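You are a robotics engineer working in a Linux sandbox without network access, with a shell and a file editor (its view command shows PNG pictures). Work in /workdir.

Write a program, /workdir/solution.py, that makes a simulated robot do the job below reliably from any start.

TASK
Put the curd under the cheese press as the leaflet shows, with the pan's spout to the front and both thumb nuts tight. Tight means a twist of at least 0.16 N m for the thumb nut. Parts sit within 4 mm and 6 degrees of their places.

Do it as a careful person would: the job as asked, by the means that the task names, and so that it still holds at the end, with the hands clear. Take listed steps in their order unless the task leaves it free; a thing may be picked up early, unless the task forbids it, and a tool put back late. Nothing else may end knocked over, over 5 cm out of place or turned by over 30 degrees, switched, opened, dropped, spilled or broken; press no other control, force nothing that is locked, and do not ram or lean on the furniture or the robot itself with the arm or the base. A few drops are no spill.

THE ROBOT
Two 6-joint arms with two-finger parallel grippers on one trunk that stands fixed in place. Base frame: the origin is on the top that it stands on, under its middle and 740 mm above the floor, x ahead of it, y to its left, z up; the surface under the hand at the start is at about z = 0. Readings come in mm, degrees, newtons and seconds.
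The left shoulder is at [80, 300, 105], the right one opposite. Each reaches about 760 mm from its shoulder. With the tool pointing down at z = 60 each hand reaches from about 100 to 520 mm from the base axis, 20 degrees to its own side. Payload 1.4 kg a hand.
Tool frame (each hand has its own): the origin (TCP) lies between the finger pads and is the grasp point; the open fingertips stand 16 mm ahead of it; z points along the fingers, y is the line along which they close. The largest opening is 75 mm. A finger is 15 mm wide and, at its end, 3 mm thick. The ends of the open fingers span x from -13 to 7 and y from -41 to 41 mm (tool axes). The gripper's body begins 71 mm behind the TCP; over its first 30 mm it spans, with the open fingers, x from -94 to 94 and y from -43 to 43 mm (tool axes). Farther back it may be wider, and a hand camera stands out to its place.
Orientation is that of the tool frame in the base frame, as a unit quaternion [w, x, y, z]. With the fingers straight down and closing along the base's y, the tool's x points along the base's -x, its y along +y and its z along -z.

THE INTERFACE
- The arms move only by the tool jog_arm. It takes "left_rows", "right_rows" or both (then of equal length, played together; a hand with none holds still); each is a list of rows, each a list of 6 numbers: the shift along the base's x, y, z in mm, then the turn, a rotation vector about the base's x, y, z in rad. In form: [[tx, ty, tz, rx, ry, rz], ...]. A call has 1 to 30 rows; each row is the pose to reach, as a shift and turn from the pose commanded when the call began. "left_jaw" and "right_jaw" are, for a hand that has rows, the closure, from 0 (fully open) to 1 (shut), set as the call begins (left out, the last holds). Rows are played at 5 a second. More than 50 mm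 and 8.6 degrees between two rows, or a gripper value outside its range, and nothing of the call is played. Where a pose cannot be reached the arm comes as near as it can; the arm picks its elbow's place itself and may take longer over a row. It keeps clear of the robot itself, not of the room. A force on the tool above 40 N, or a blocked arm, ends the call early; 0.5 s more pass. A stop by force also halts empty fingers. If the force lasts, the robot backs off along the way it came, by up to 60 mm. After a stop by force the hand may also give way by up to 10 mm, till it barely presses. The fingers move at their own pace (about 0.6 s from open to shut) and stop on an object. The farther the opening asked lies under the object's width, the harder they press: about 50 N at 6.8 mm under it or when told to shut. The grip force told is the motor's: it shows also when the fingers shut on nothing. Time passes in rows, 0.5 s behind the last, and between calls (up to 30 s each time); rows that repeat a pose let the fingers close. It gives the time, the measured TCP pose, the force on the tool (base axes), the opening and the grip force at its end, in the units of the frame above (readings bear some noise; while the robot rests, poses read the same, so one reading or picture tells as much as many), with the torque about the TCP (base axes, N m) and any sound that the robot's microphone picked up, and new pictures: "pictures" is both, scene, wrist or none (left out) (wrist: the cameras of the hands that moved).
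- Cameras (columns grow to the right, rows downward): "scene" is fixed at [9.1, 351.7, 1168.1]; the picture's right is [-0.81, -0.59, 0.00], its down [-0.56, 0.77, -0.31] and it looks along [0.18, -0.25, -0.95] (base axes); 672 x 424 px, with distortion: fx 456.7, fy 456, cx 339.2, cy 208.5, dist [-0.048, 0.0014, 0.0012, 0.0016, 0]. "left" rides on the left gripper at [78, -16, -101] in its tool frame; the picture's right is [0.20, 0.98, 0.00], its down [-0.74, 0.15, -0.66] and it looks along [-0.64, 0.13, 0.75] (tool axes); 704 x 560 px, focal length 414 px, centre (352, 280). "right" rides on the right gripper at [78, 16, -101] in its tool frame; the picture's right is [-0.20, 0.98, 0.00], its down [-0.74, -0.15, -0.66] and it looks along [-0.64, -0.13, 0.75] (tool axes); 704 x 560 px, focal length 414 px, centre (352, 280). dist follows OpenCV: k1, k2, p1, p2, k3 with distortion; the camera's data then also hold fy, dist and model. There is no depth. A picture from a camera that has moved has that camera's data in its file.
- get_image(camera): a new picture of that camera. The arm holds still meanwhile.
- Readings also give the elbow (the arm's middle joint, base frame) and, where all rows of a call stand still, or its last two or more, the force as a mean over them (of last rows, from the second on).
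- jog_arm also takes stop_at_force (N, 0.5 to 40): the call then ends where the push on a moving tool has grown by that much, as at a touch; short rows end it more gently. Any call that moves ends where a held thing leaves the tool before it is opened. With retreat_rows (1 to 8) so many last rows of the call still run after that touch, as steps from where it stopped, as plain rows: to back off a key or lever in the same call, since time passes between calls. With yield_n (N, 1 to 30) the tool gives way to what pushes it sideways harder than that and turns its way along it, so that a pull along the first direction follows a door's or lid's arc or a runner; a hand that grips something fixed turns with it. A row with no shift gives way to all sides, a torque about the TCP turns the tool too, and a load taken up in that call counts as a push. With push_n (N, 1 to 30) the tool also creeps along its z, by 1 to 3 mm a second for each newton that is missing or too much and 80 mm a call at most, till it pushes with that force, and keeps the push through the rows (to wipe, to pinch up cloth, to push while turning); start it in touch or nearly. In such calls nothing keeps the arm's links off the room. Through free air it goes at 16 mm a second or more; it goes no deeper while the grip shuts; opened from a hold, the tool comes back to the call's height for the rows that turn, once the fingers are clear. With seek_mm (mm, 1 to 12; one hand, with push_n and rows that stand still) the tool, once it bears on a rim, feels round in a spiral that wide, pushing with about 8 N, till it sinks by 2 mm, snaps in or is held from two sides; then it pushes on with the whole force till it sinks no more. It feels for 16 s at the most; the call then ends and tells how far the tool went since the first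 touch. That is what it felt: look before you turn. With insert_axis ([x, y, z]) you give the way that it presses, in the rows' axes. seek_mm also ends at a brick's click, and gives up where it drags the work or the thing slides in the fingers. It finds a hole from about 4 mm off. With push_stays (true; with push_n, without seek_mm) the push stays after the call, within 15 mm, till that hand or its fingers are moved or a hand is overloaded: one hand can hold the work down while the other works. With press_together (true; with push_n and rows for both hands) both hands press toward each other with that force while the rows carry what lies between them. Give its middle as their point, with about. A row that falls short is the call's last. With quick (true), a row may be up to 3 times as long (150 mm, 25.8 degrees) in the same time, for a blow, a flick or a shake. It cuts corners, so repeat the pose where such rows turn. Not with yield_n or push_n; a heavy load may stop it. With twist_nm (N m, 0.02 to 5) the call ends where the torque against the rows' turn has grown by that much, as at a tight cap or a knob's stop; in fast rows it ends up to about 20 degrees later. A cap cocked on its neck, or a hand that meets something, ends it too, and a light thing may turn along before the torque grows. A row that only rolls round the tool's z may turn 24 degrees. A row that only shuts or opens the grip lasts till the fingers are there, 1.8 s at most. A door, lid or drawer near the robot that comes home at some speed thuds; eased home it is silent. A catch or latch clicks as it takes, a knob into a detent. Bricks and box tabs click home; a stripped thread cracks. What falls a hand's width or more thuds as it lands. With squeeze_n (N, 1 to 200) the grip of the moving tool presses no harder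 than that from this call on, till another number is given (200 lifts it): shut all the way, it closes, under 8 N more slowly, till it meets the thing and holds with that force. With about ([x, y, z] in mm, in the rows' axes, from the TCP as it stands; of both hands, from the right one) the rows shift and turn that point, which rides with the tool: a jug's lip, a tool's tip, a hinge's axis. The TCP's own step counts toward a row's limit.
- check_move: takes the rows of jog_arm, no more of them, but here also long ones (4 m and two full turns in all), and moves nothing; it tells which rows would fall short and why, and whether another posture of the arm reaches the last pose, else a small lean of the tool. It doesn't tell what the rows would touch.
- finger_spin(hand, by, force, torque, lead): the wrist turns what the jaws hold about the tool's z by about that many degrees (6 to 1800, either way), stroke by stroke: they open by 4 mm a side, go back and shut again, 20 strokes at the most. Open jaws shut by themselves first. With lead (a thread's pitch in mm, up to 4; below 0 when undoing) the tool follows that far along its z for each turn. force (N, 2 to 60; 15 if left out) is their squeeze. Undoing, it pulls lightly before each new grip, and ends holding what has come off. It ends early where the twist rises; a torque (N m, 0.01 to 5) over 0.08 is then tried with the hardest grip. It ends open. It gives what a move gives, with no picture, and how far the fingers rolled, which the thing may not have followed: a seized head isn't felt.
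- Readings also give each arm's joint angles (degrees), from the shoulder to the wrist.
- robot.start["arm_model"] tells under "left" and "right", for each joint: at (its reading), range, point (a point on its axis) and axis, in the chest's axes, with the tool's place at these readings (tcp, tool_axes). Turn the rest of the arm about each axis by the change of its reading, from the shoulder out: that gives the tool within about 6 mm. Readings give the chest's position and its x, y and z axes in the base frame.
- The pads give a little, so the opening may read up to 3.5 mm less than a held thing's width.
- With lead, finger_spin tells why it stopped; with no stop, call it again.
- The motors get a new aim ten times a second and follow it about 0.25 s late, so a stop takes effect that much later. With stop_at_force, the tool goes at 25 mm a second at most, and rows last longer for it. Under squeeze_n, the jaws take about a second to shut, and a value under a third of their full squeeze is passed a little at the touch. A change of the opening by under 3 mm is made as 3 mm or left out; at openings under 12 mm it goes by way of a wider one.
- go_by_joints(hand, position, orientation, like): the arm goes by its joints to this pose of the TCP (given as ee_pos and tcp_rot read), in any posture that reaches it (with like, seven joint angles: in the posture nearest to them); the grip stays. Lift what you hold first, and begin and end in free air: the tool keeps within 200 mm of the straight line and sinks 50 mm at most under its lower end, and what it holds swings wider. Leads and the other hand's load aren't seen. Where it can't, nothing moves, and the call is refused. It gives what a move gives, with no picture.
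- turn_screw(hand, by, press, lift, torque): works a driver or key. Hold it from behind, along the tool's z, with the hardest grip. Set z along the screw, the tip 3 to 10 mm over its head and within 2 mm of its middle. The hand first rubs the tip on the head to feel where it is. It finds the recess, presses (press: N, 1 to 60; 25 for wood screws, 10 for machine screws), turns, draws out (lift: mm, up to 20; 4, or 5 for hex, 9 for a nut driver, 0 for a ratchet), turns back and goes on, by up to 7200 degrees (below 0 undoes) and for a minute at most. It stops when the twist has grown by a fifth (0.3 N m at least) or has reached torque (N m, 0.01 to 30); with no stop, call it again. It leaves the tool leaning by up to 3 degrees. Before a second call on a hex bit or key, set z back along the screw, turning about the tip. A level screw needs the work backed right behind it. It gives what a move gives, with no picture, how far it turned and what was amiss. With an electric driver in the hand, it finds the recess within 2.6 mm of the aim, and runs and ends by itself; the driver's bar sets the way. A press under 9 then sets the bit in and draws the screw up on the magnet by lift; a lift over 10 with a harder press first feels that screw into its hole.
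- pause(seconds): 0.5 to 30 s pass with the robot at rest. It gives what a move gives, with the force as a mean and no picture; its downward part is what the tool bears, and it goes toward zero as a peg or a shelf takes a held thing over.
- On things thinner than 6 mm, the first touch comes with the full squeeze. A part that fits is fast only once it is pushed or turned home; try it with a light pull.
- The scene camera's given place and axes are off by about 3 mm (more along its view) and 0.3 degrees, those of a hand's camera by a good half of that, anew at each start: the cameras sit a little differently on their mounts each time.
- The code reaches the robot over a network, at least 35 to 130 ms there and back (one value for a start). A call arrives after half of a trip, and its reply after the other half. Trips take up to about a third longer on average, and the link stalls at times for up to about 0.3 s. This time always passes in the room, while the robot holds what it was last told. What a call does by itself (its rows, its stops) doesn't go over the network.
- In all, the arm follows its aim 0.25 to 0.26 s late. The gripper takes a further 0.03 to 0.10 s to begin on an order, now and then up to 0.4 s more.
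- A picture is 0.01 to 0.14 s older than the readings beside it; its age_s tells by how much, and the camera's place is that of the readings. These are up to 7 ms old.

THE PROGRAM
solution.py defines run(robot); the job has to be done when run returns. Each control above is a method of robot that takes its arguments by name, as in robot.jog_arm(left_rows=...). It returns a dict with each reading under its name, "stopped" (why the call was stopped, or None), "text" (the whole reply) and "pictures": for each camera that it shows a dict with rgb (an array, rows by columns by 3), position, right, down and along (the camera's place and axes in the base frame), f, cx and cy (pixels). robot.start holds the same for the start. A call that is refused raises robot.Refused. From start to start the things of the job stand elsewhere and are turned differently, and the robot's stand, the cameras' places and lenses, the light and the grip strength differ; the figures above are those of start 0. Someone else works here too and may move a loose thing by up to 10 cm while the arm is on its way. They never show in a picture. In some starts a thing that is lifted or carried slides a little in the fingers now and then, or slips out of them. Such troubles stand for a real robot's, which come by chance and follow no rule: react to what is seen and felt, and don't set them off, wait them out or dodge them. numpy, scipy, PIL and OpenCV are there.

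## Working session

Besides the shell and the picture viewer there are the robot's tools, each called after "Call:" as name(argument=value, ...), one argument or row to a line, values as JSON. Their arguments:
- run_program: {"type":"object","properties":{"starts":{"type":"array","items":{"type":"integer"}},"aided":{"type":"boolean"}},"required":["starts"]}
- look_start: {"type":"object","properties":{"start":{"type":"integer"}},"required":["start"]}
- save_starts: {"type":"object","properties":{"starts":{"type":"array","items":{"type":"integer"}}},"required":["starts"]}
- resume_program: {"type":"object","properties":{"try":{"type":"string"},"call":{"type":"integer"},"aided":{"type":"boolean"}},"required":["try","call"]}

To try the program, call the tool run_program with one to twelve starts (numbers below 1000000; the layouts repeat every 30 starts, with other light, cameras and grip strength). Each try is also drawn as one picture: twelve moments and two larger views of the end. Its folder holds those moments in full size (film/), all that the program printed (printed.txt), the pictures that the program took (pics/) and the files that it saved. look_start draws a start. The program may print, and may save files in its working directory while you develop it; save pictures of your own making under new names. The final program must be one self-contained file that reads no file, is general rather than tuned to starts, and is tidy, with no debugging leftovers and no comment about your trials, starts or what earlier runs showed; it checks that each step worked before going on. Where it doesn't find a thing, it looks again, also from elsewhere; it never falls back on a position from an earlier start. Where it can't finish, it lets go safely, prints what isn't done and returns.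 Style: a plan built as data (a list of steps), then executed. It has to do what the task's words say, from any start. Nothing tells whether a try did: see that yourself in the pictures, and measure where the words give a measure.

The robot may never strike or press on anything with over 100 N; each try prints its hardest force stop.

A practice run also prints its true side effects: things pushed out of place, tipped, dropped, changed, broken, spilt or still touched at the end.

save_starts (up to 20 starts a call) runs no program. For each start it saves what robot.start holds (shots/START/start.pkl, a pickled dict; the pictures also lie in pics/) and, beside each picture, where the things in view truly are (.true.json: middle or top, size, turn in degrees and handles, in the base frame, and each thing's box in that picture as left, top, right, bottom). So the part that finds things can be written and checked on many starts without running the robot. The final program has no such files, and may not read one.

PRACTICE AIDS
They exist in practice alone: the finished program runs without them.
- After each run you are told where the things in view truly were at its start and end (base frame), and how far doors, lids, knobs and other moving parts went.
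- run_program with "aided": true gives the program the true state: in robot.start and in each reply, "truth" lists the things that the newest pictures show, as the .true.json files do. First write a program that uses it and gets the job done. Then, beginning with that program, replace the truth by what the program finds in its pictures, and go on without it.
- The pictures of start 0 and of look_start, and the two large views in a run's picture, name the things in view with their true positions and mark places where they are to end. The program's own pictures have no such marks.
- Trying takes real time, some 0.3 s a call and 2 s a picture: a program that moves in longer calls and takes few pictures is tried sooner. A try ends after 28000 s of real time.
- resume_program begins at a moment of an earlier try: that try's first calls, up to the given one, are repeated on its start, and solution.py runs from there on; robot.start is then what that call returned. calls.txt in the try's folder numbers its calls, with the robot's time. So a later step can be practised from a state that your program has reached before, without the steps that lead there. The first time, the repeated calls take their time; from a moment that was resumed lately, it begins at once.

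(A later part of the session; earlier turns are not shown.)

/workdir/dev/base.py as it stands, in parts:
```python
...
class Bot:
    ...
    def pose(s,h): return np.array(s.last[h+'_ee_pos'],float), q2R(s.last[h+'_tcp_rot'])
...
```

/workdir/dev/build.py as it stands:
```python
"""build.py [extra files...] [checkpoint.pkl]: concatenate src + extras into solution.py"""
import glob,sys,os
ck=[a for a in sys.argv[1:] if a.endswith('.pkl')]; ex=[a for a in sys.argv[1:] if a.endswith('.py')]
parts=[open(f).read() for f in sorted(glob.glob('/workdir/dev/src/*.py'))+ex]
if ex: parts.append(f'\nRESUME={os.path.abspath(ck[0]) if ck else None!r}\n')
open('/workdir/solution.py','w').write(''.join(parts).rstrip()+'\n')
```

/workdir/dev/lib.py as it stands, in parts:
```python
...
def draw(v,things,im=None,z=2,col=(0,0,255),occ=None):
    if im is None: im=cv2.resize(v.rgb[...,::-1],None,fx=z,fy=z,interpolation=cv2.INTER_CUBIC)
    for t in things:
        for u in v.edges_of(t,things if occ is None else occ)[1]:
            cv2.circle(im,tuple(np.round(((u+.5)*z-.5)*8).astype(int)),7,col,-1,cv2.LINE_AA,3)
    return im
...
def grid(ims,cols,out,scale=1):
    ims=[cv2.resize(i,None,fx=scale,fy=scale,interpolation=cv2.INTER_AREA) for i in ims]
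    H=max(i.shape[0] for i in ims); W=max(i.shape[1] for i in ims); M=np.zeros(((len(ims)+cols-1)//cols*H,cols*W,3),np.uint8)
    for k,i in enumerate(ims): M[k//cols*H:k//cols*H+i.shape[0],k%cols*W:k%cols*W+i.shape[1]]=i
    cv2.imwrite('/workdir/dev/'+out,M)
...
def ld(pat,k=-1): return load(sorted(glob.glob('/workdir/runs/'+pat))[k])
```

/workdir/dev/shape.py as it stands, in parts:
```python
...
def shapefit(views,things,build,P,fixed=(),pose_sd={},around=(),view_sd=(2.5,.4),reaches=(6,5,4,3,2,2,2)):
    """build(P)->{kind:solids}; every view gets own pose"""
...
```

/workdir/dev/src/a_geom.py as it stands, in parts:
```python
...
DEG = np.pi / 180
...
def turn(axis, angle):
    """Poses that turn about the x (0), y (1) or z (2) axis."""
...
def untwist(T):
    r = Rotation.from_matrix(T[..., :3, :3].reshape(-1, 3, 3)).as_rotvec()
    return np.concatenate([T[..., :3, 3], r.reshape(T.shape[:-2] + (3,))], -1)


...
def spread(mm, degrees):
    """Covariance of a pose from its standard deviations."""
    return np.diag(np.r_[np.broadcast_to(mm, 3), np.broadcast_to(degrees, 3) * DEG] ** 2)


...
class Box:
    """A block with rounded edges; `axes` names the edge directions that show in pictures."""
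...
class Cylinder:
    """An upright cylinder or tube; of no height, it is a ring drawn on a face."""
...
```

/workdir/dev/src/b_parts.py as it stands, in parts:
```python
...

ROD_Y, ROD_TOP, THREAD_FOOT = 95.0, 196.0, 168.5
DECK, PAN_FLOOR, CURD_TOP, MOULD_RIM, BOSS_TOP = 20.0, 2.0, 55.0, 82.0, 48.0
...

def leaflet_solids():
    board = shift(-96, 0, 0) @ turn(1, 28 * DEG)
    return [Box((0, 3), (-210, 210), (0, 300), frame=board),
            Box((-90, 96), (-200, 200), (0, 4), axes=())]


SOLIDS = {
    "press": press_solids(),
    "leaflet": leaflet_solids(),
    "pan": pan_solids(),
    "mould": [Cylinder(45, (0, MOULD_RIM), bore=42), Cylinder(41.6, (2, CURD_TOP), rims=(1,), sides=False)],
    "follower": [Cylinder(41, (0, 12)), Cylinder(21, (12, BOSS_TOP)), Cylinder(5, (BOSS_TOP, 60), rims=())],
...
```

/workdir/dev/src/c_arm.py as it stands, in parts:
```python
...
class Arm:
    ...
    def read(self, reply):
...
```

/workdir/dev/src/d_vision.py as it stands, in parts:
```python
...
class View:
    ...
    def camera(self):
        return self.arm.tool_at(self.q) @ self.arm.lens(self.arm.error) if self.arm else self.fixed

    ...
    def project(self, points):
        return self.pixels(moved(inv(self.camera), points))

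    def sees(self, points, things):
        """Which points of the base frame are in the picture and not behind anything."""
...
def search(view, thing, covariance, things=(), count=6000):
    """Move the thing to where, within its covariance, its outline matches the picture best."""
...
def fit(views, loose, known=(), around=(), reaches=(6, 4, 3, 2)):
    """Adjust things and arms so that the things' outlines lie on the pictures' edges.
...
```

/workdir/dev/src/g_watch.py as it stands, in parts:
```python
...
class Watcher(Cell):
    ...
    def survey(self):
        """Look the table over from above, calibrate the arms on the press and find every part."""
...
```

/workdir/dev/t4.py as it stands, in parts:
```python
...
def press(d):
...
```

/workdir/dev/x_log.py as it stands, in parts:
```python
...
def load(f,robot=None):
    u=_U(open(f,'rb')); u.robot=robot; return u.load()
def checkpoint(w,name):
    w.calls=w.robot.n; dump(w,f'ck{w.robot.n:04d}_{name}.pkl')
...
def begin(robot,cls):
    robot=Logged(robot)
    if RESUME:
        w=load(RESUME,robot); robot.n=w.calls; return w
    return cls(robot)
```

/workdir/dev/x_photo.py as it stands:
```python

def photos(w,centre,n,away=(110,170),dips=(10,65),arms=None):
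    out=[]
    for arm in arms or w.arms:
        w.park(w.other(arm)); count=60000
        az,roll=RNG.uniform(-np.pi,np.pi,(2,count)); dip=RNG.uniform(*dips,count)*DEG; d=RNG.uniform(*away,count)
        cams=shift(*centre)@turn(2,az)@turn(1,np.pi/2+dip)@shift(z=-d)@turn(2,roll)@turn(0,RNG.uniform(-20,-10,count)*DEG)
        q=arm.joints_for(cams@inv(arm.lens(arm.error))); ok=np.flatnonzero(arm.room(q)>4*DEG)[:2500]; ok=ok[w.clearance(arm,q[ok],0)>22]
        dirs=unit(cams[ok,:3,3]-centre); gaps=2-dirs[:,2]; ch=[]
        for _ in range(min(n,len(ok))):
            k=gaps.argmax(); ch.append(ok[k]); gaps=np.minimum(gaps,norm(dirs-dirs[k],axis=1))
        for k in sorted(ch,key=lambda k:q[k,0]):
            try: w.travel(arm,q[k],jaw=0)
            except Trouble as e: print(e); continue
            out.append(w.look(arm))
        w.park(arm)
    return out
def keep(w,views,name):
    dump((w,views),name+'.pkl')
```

View /workdir/dev/v.png

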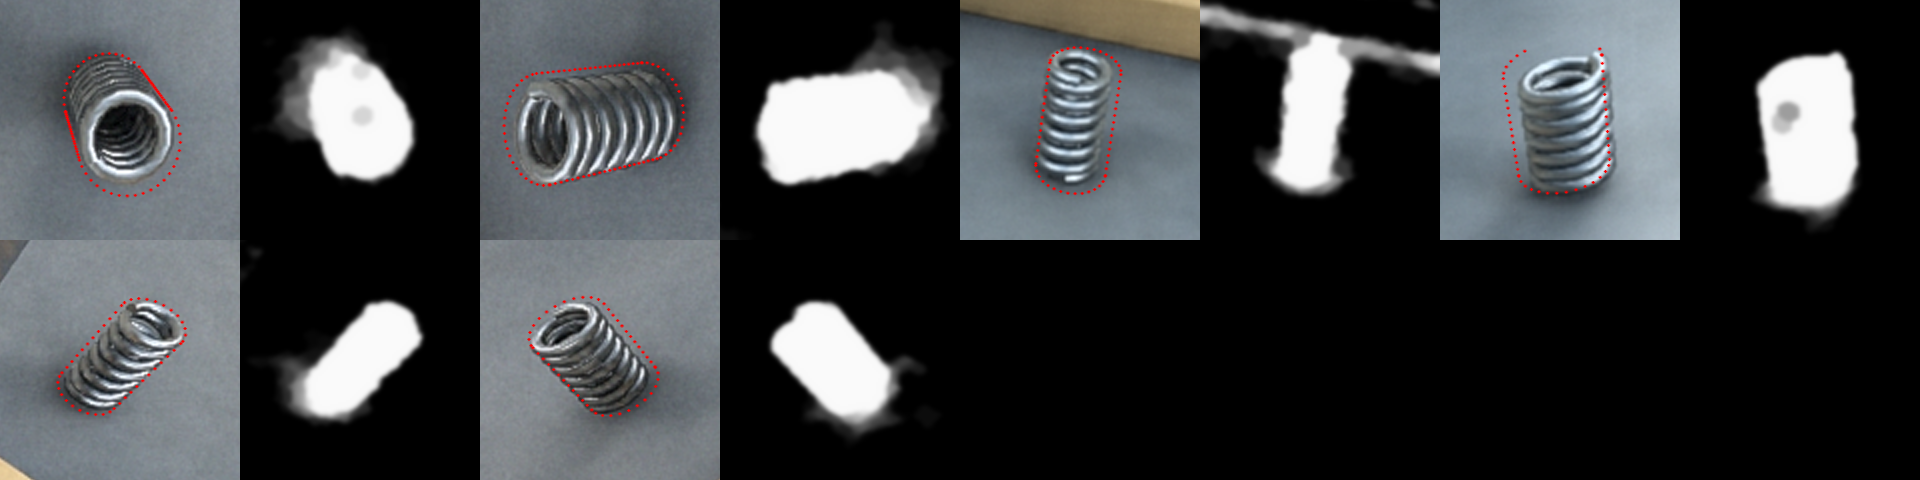

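```bash
cd /workdir/dev; python - <<'E'
p='src/b_parts.py'; s=open(p).read()
a=s.index('ROD_Y, ROD_TOP'); b=s.index('def leaflet_solids')
s=s[:a]+'''ROD_Y, ROD_TOP, THREAD_FOOT = 95.0, 198.0, 170.5
DECK, BRACKETS, PAN_FLOOR, LUGS = 22.0, 6.0, 4.0, 6.0
CURD_TOP, MOULD_RIM, BOSS_TOP = 55.0, 82.0, 48.0
BAR_HEIGHT, SPRING_HEIGHT, NUT_HEIGHT = 20.0, 30.0, 14.0
SIGNS = (1, -1)


def press_solids():
    solids = [Box((-72, 72), (-125, 125), (0, DECK), 3.5)]
    for s in SIGNS:
        at = (0, s * ROD_Y)
        solids += [Cylinder(7, (DECK, DECK + 5), at, rims=(), sides=False),
                   Cylinder(3.95, (DECK + 6, THREAD_FOOT), at, rims=()),
                   Cylinder(3.9, (THREAD_FOOT, ROD_TOP), at, bevel=1)]
        for t in SIGNS:
            z = (DECK, DECK + BRACKETS)
            solids += [Cylinder(4.5, (DECK + 0.1,) * 2, (t * 56, s * 110)),
                       Box((t * 59, t * 67), (s * 47, s * 65), z, 0.7, axes=(0, 1)),
                       Box((t * 41, t * 67), (s * 65, s * 73), z, 0.7, axes=(0, 1))]
    return solids


def pan_solids():
    solids = [Box((-58, 58), (-64, 64), (0, PAN_FLOOR), axes=()),
              Box((-84, -58), (-12.8, 12.8), (0, PAN_FLOOR), 0.4, axes=(1,)),
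              Box((55, 58), (-64, 64), (0, 19.8), 0.4, axes=(1, 2))]
    for s in SIGNS:
        solids += [Box((-58, 58), (s * 61, s * 64), (0, 19.8), 0.4, axes=(0,)),
                   Box((-58, -55), (s * 10.2, s * 64), (0, 19.8), 0.4, axes=(1, 2)),
                   Box((-84, -58), (s * 10.2, s * 12.8), (0, 11.3), 0.4, axes=(0,))]
    for k in range(6):
        lug = turn(2, (30 + 60 * k) * DEG)
        solids.append(Box((46.3, 49.4), (-7.6, 7.6), (PAN_FLOOR, PAN_FLOOR + LUGS), 0.4, lug, (0, 1)))
    return solids


'''+s[b:]
open(p,'w').write(s)
E
cat > x_exp.py <<'E'
def run(robot):
    w=begin(robot,Worker); w.survey(); checkpoint(w,'survey')
    print(w.press.pose[:3,3],[(t.kind,t.pose[:3,3]) for t in w.things])
    V=[]
    for y in (95,-95): V+=photos(w,w.press.pose[:3,3]+[0,y,150],3,(130,260),(5,70))
    keep(w,V,'rods')
    for t in w.things:
        if t.kind in('nut','spring','follower','bar','mould'):
            a=min(w.arms,key=lambda a:norm(a.root[:2,3]-t.pose[:2,3]))
            keep(w,photos(w,t.pose[:3,3]+[0,0,10+30*(t.kind=='mould')],5,(120,200) if t.size<40 else (160,220),(15,75),[a]),f'{t.kind}{w.things.index(t)}')
E
python build.py x_log.py x_photo.py x_exp.py
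```

```text
(no output)
```

Call:
run_program(
  starts=[3],
)

```text
start 3: the program ran to its end; ended at 572 s after 194 calls; force stops 0; side effects: none; picture: runs/017_start3/film.png
truly, at the start (base frame, mm): whey pan middle [253.0, 329.0, 10.0], turned -100.0 degrees; curd mould middle [239.0, -318.0, 41.0], turned -176.0 degrees; wooden follower middle [507.0, -274.0, 32.0], turned -11.0 degrees; cross bar middle [440.0, 175.0, 10.0], turned -69.0 degrees; coil spring middle [401.0, -5.0, 15.0], turned 36.0 degrees; coil spring middle [132.0, -31.0, 15.0], turned -33.0 degrees; thumb nut middle [155.0, 480.0, 7.0], turned 72.0 degrees; thumb nut middle [301.0, 443.0, 7.0], turned 149.0 degrees; leaflet middle [636.0, 117.0, 133.0], turned -82.0 degrees
truly, at the end (base frame, mm): whey pan middle [253.0, 329.0, 10.0], turned -100.0 degrees; curd mould middle [239.0, -318.0, 41.0], turned -176.0 degrees; wooden follower middle [507.0, -274.0, 32.0], turned -11.0 degrees; cross bar middle [440.0, 175.0, 10.0], turned -69.0 degrees; coil spring middle [401.0, -5.0, 15.0], turned 36.0 degrees; coil spring middle [132.0, -31.0, 15.0], turned -33.0 degrees; thumb nut middle [155.0, 480.0, 7.0], turned 72.0 degrees
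[296.55  80.63  -0.04] [('press', array([296.55,  80.63,  -0.04])), ('leaflet', array([639.17, 116.7 ,   0.75])), ('mould', array([ 239.92, -317.06,   -0.42])), ('bar', array([442.56, 175.56,  -0.88])), ('follower', array([ 508.65, -273.65,    0.76])), ('pan', array([270.2 , 327.47,  -0.92])), ('nut', array([305.28, 445.62,  -0.23])), ('nut', array([157.76, 479.03,  -0.06])), ('spring', array([133.27, -29.57,  -0.02])), ('spring', array([402.56,  -6.52,  -0.09]))]
```

```bash
cd /workdir/dev; cat > t33.py <<'E'
exec(open('shape.py').read())
w,views=ld('017_start3/rods.pkl')
def build(P):
    g=type('G',(),P); s=list(SOLIDS['press'])
    for k,sg in ((1,1),(10,-1)):
        at=(0,sg*g.ry); s[k+1]=Cylinder(g.rr,(28,g.foot),at,rims=(1,)); s[k+2]=Cylinder(g.tr,(g.foot,g.top-g.tip),at,rims=()); s.append(Cylinder(g.pr,(g.top-g.tip,g.top),at,bevel=.3,rims=(1,)))
    return dict(press=s)
P=shapefit(views,[w.press],build,dict(ry=95,rr=3.95,foot=170.5,tr=3.8,top=198,tip=3,pr=3),pose_sd=dict(press=(2,2,2,.01,.01,1)),around=w.things[1:],view_sd=(1.5,.3))
print(np.array([untwist(inv(v.cam0)@v.fixed)/U for v in views]))
ims=[]
for v in views:
    for y in (95,-95):
        p=w.press.pose[:3,3]+[0,y,188]; d=norm(v.camera[:3,3]-p)
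        if v.sees(p[None]+[[0,0,12]],[]).all() and d<260:
            u=v.project(p[None])[0].astype(int); h=int(413*24/d)
            for im,z in ((cv2.resize(v.rgb[...,::-1],None,fx=4,fy=4,interpolation=cv2.INTER_CUBIC),4),(draw(v,[w.press],z=4),4)):
                ims.append(cv2.resize(np.pad(im,((z*h,z*h),(z*h,z*h),(0,0)))[z*u[1]:z*u[1]+2*z*h,z*u[0]:z*u[0]+2*z*h][::-1,::-1],(330,330),interpolation=cv2.INTER_AREA))
grid(ims[:18],6,'v.png')
E
python t33.py
```

```text
ry=95.05(0.09) rr=3.92(0.02) foot=169.29(0.21) tr=3.58(0.06) top=197.31(0.24) tip=3.00(3.00) pr=3.12(0.14)
press [296.26  80.63   0.33] [-0.    0.   -0.21] share 0.84 [0.8, None, 0.9, 0.9, 0.8, 0.7, 0.7, 1.0, 0.9, 0.9, None, 1.0, 1.0, 1.0, 0.8, 0.9, 1.0, 0.9, 0.9, 0.7, 0.8]
[[-2.55  0.58  0.53  0.23 -0.14  0.29]
 [-0.   -0.19 -0.32  0.28  0.    0.11]
 [-1.56  1.33  0.63  0.07  0.16  0.05]
 [-0.89 -1.2  -0.76  0.25  0.27 -0.35]
 [-1.68 -1.3   2.24  0.08  0.02  0.08]
 [-0.51  0.38 -0.89  0.1   0.19 -0.03]
 [ 0.53 -0.29 -0.09 -0.02  0.08  0.37]
 [-0.6   0.09 -0.31  0.05 -0.11  0.01]
 [-1.33  0.23 -0.65  0.02 -0.04 -0.05]
 [-0.66 -0.54  1.06  0.29  0.18 -0.43]
 [ 0.08  0.44 -0.51  0.16  0.08  0.19]
 [ 1.53  0.66  0.05 -0.08  0.15  0.2 ]]
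```

View /workdir/dev/v.png

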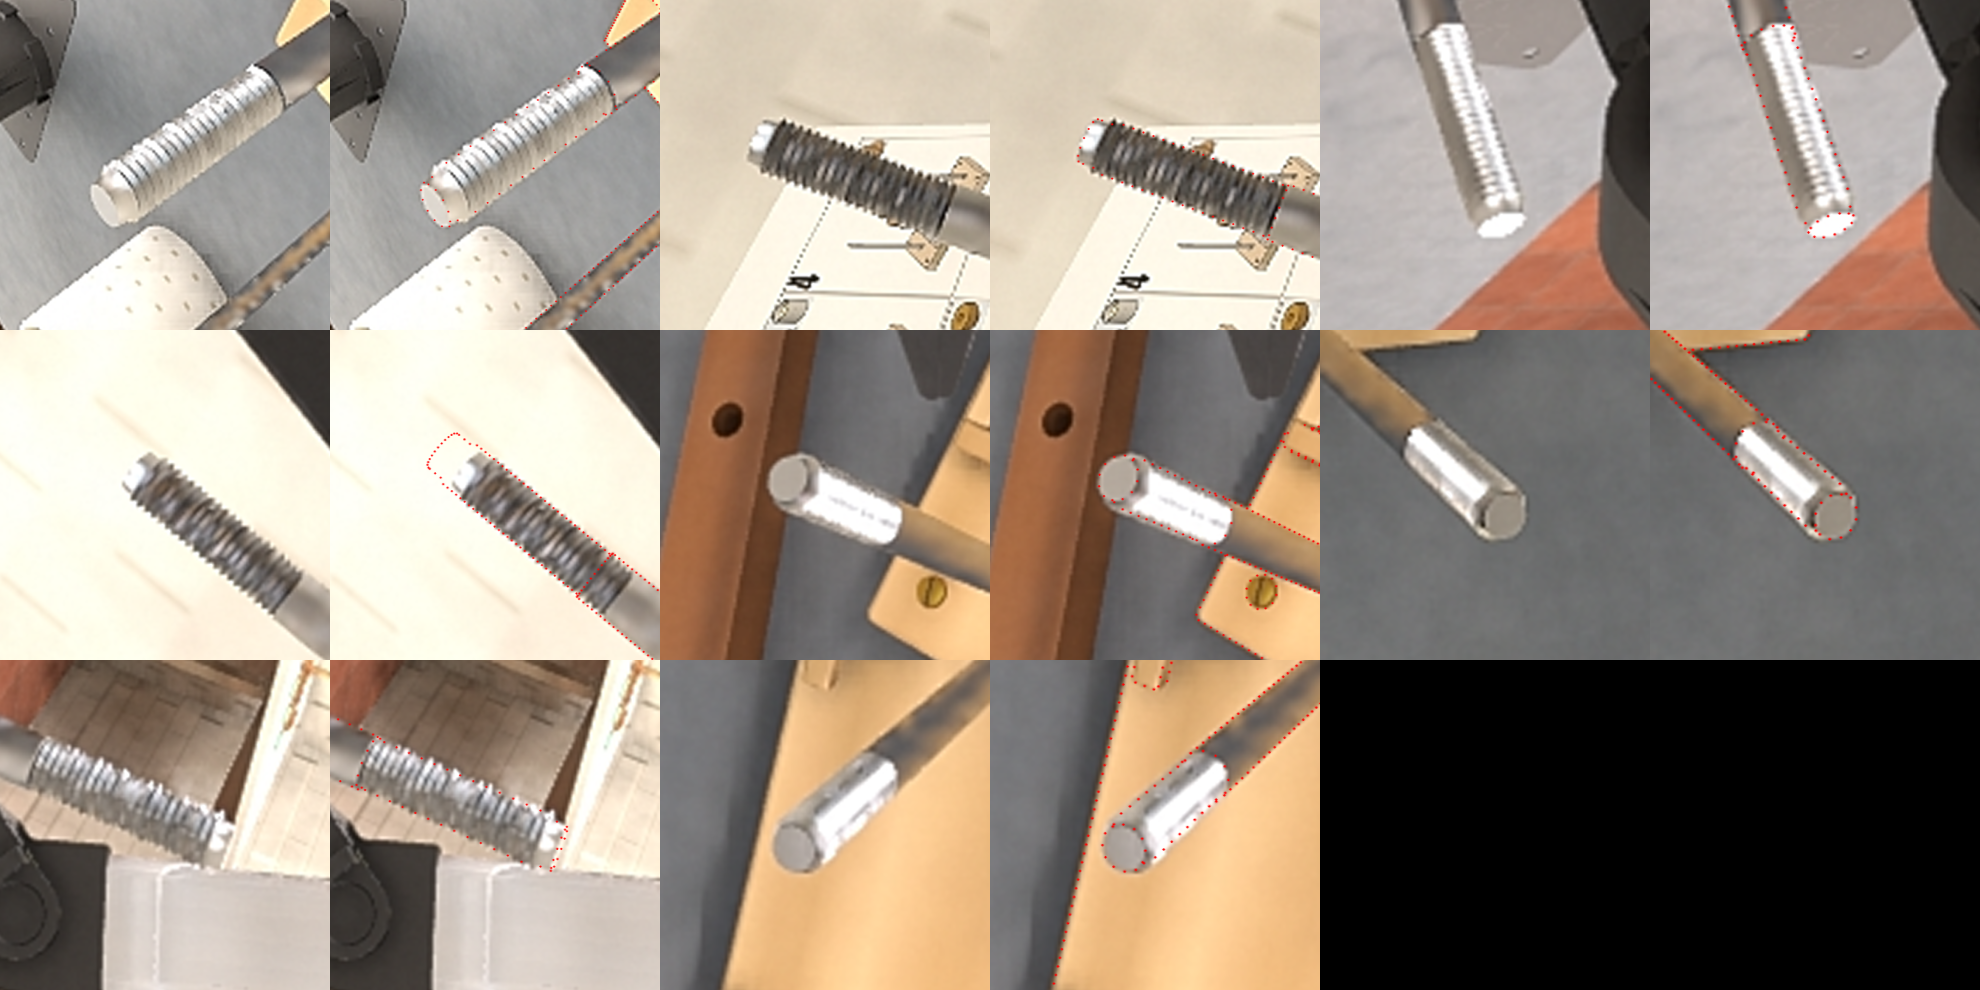

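```bash
cd /workdir/dev; cat > t34.py <<'E'
exec(open('shape.py').read())
def build(P):
    g=type('G',(),P); S={}
    if 'nr' in P: S['nut']=[Cylinder(g.nr,(g.nz,14),bevel=g.nb),Cylinder(g.hr,(0,g.nz),rims=(0,)),Cylinder(g.br,(14,14))]
    if 'fr' in P: S['follower']=[Cylinder(g.fr,(0,g.fz),bevel=g.fb),Cylinder(g.br,(g.fz,g.bz),bevel=g.bb),Cylinder(g.pr,(g.bz,g.pz),rims=())]
    if 'bx' in P: S['bar']=[Box((-g.bx,g.bx),(-g.by,g.by),(0,20),g.bb)]+[Cylinder(r,(20,20),(0,y)) for r,y in ((g.r1,g.hy),(g.r0,0),(g.r1,-g.hy))]
    if 'mr' in P: S['mould']=[Cylinder(g.mr,(0,82),bore=g.mb),Cylinder(g.cr,(2,g.cz),rims=(1,),sides=False)]
    if 'sr' in P: S['spring']=[Cylinder(g.sr,(g.s0,g.s1),bevel=g.sb,creases=False)]
    return S
PP=dict(nut=dict(nr=14.8,nz=5,nb=.5,hr=8,br=4),follower=dict(fr=41,fz=12,fb=.5,br=21,bz=48,bb=.5,pr=5,pz=60),bar=dict(bx=15,by=115,bb=.3,r1=4.6,r0=5.6,hy=95),mould=dict(mr=45,mb=42,cr=41.6,cz=55),spring=dict(sr=9,s0=0,s1=30,sb=1))
sh=[]
for f in sorted(glob.glob('/workdir/runs/01[67]_start*/*[a-z][0-9].pkl')):
    w,views=load(f); t=w.things[int(f[-5])]
    if len(views)<2: continue
    print(f[-22:],len(views),t.pose[:3,3])
    for v in views:
        p=t.pose; search(v,t,spread(2.5,.3)); fit([v],{t:(spread(2,.3),t.pose)}); v.fixed=p@inv(t.pose)@v.camera; v.arm=None; v.cam0=v.fixed; t.pose=p
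    shapefit(views,[t],build,dict(PP[t.kind]),pose_sd={t.kind:(3,3,3,.1,.1,1)},view_sd=(1.2,.2),fixed=('s0',))
    if '017' in f:
        for v in views[:3]:
            u=v.project(t.pose[None,:3,3]+[0,0,t.body[:,2].max()/2])[0].astype(int); h=int(413*t.size*.95/norm(v.camera[:3,3]-t.pose[:3,3])); z=3
            sh.append(cv2.resize(np.pad(draw(v,[t],z=3),((z*h,z*h),(z*h,z*h),(0,0)))[z*u[1]:z*u[1]+2*z*h,z*u[0]:z*u[0]+2*z*h][::-1,::-1],(330,330),interpolation=cv2.INTER_AREA))
grid(sh,6,'v.png')
E
python t34.py | cut -c1-230
```

```text
ns/016_start0/bar3.pkl 5 [407.78 458.78  -0.96]
bx=15.12(0.05) by=115.33(0.36) bb=0.24(0.15) r1=4.51(0.09) r0=5.46(0.10) hy=95.24(0.34)
bar [407.86 458.83  -1.03] [-0.06 -0.04 65.85] share 1.0 [1.0, 1.0, 1.0, 1.0]
ns/016_start0/nut6.pkl 5 [214.21 363.7   -0.45]
nr=14.85(0.11) nz=5.01(0.28) nb=0.22(0.35) hr=8.88(0.38) br=4.10(0.10)
nut [214.14 363.68  -0.4 ] [-0.    0.01  0.  ] share 0.83 [0.8, 0.6, 1.0]
ns/016_start0/nut7.pkl 5 [340.09 364.69  -0.48]
nr=14.92(0.10) nz=4.83(0.21) nb=0.57(0.30) hr=8.83(0.29) br=4.06(0.11)
nut [340.08 364.59  -0.51] [ 0.01 -0.    0.  ] share 0.85 [0.9, 0.6, 1.0]
016_start0/spring9.pkl 2 [ 262.75 -212.15   -0.05]
sr=9.02(0.16) s1=29.37(2.11) sb=1.80(1.65)
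spring [ 262.77 -211.86   -0.33] [0.   0.01 0.  ] share 0.82 [0.8]
ns/017_start3/bar3.pkl 5 [442.56 175.56  -0.88]
bx=15.04(0.05) by=115.07(0.36) bb=0.09(0.16) r1=4.65(0.08) r0=5.63(0.11) hy=95.06(0.35)
bar [442.59 175.5   -0.88] [-0.05 -0.08 20.83] share 0.98 [1.0, 1.0, 1.0, 1.0]
7_start3/follower4.pkl 5 [ 508.65 -273.65    0.76]
fr=41.03(0.16) fz=12.46(0.19) fb=0.42(0.31) br=20.98(0.10) bz=48.58(0.24) bb=0.60(0.30) pr=5.02(0.15) pz=60.00(3.00)
follower [ 508.75 -273.63    0.48] [ 0.08 -0.02 -0.  ] share 0.94 [1.0, 0.9, 0.8]
/017_start3/mould2.pkl 5 [ 239.92 -317.06   -0.42]
mr=45.34(0.11) mb=42.16(0.11) cr=42.21(0.15) cz=54.47(0.21)
mould [ 240.16 -317.29   -1.23] [-0.04  0.13 -0.  ] share 0.93 [0.9, 0.9]
ns/017_start3/nut6.pkl 5 [305.28 445.62  -0.23]
nr=15.22(0.12) nz=4.90(0.25) nb=1.02(0.40) hr=8.56(0.27) br=4.28(0.14)
nut [304.9  445.75  -0.33] [ 0.01 -0.02  0.  ] share 0.91 [0.9, 0.8, 1.0]
ns/017_start3/nut7.pkl 5 [157.76 479.03  -0.06]
nr=14.90(0.11) nz=4.80(0.22) nb=0.61(0.34) hr=8.57(0.28) br=4.28(0.11)
nut [157.85 479.05   0.07] [0. 0. 0.] share 0.91 [0.9, 1.0, 1.0]
017_start3/spring8.pkl 5 [133.27 -29.57  -0.02]
sr=8.88(0.10) s1=32.17(0.78) sb=2.35(0.86)
spring [133.38 -29.76  -1.43] [-0.    0.01  0.  ] share 0.75 [0.7]
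017_start3/spring9.pkl 5 [402.56  -6.52  -0.09]
sr=8.84(0.09) s1=30.03(1.51) sb=0.59(1.28)
spring [402.63  -6.45  -0.14] [-0.   -0.03  0.  ] share 0.81 [0.8]
```

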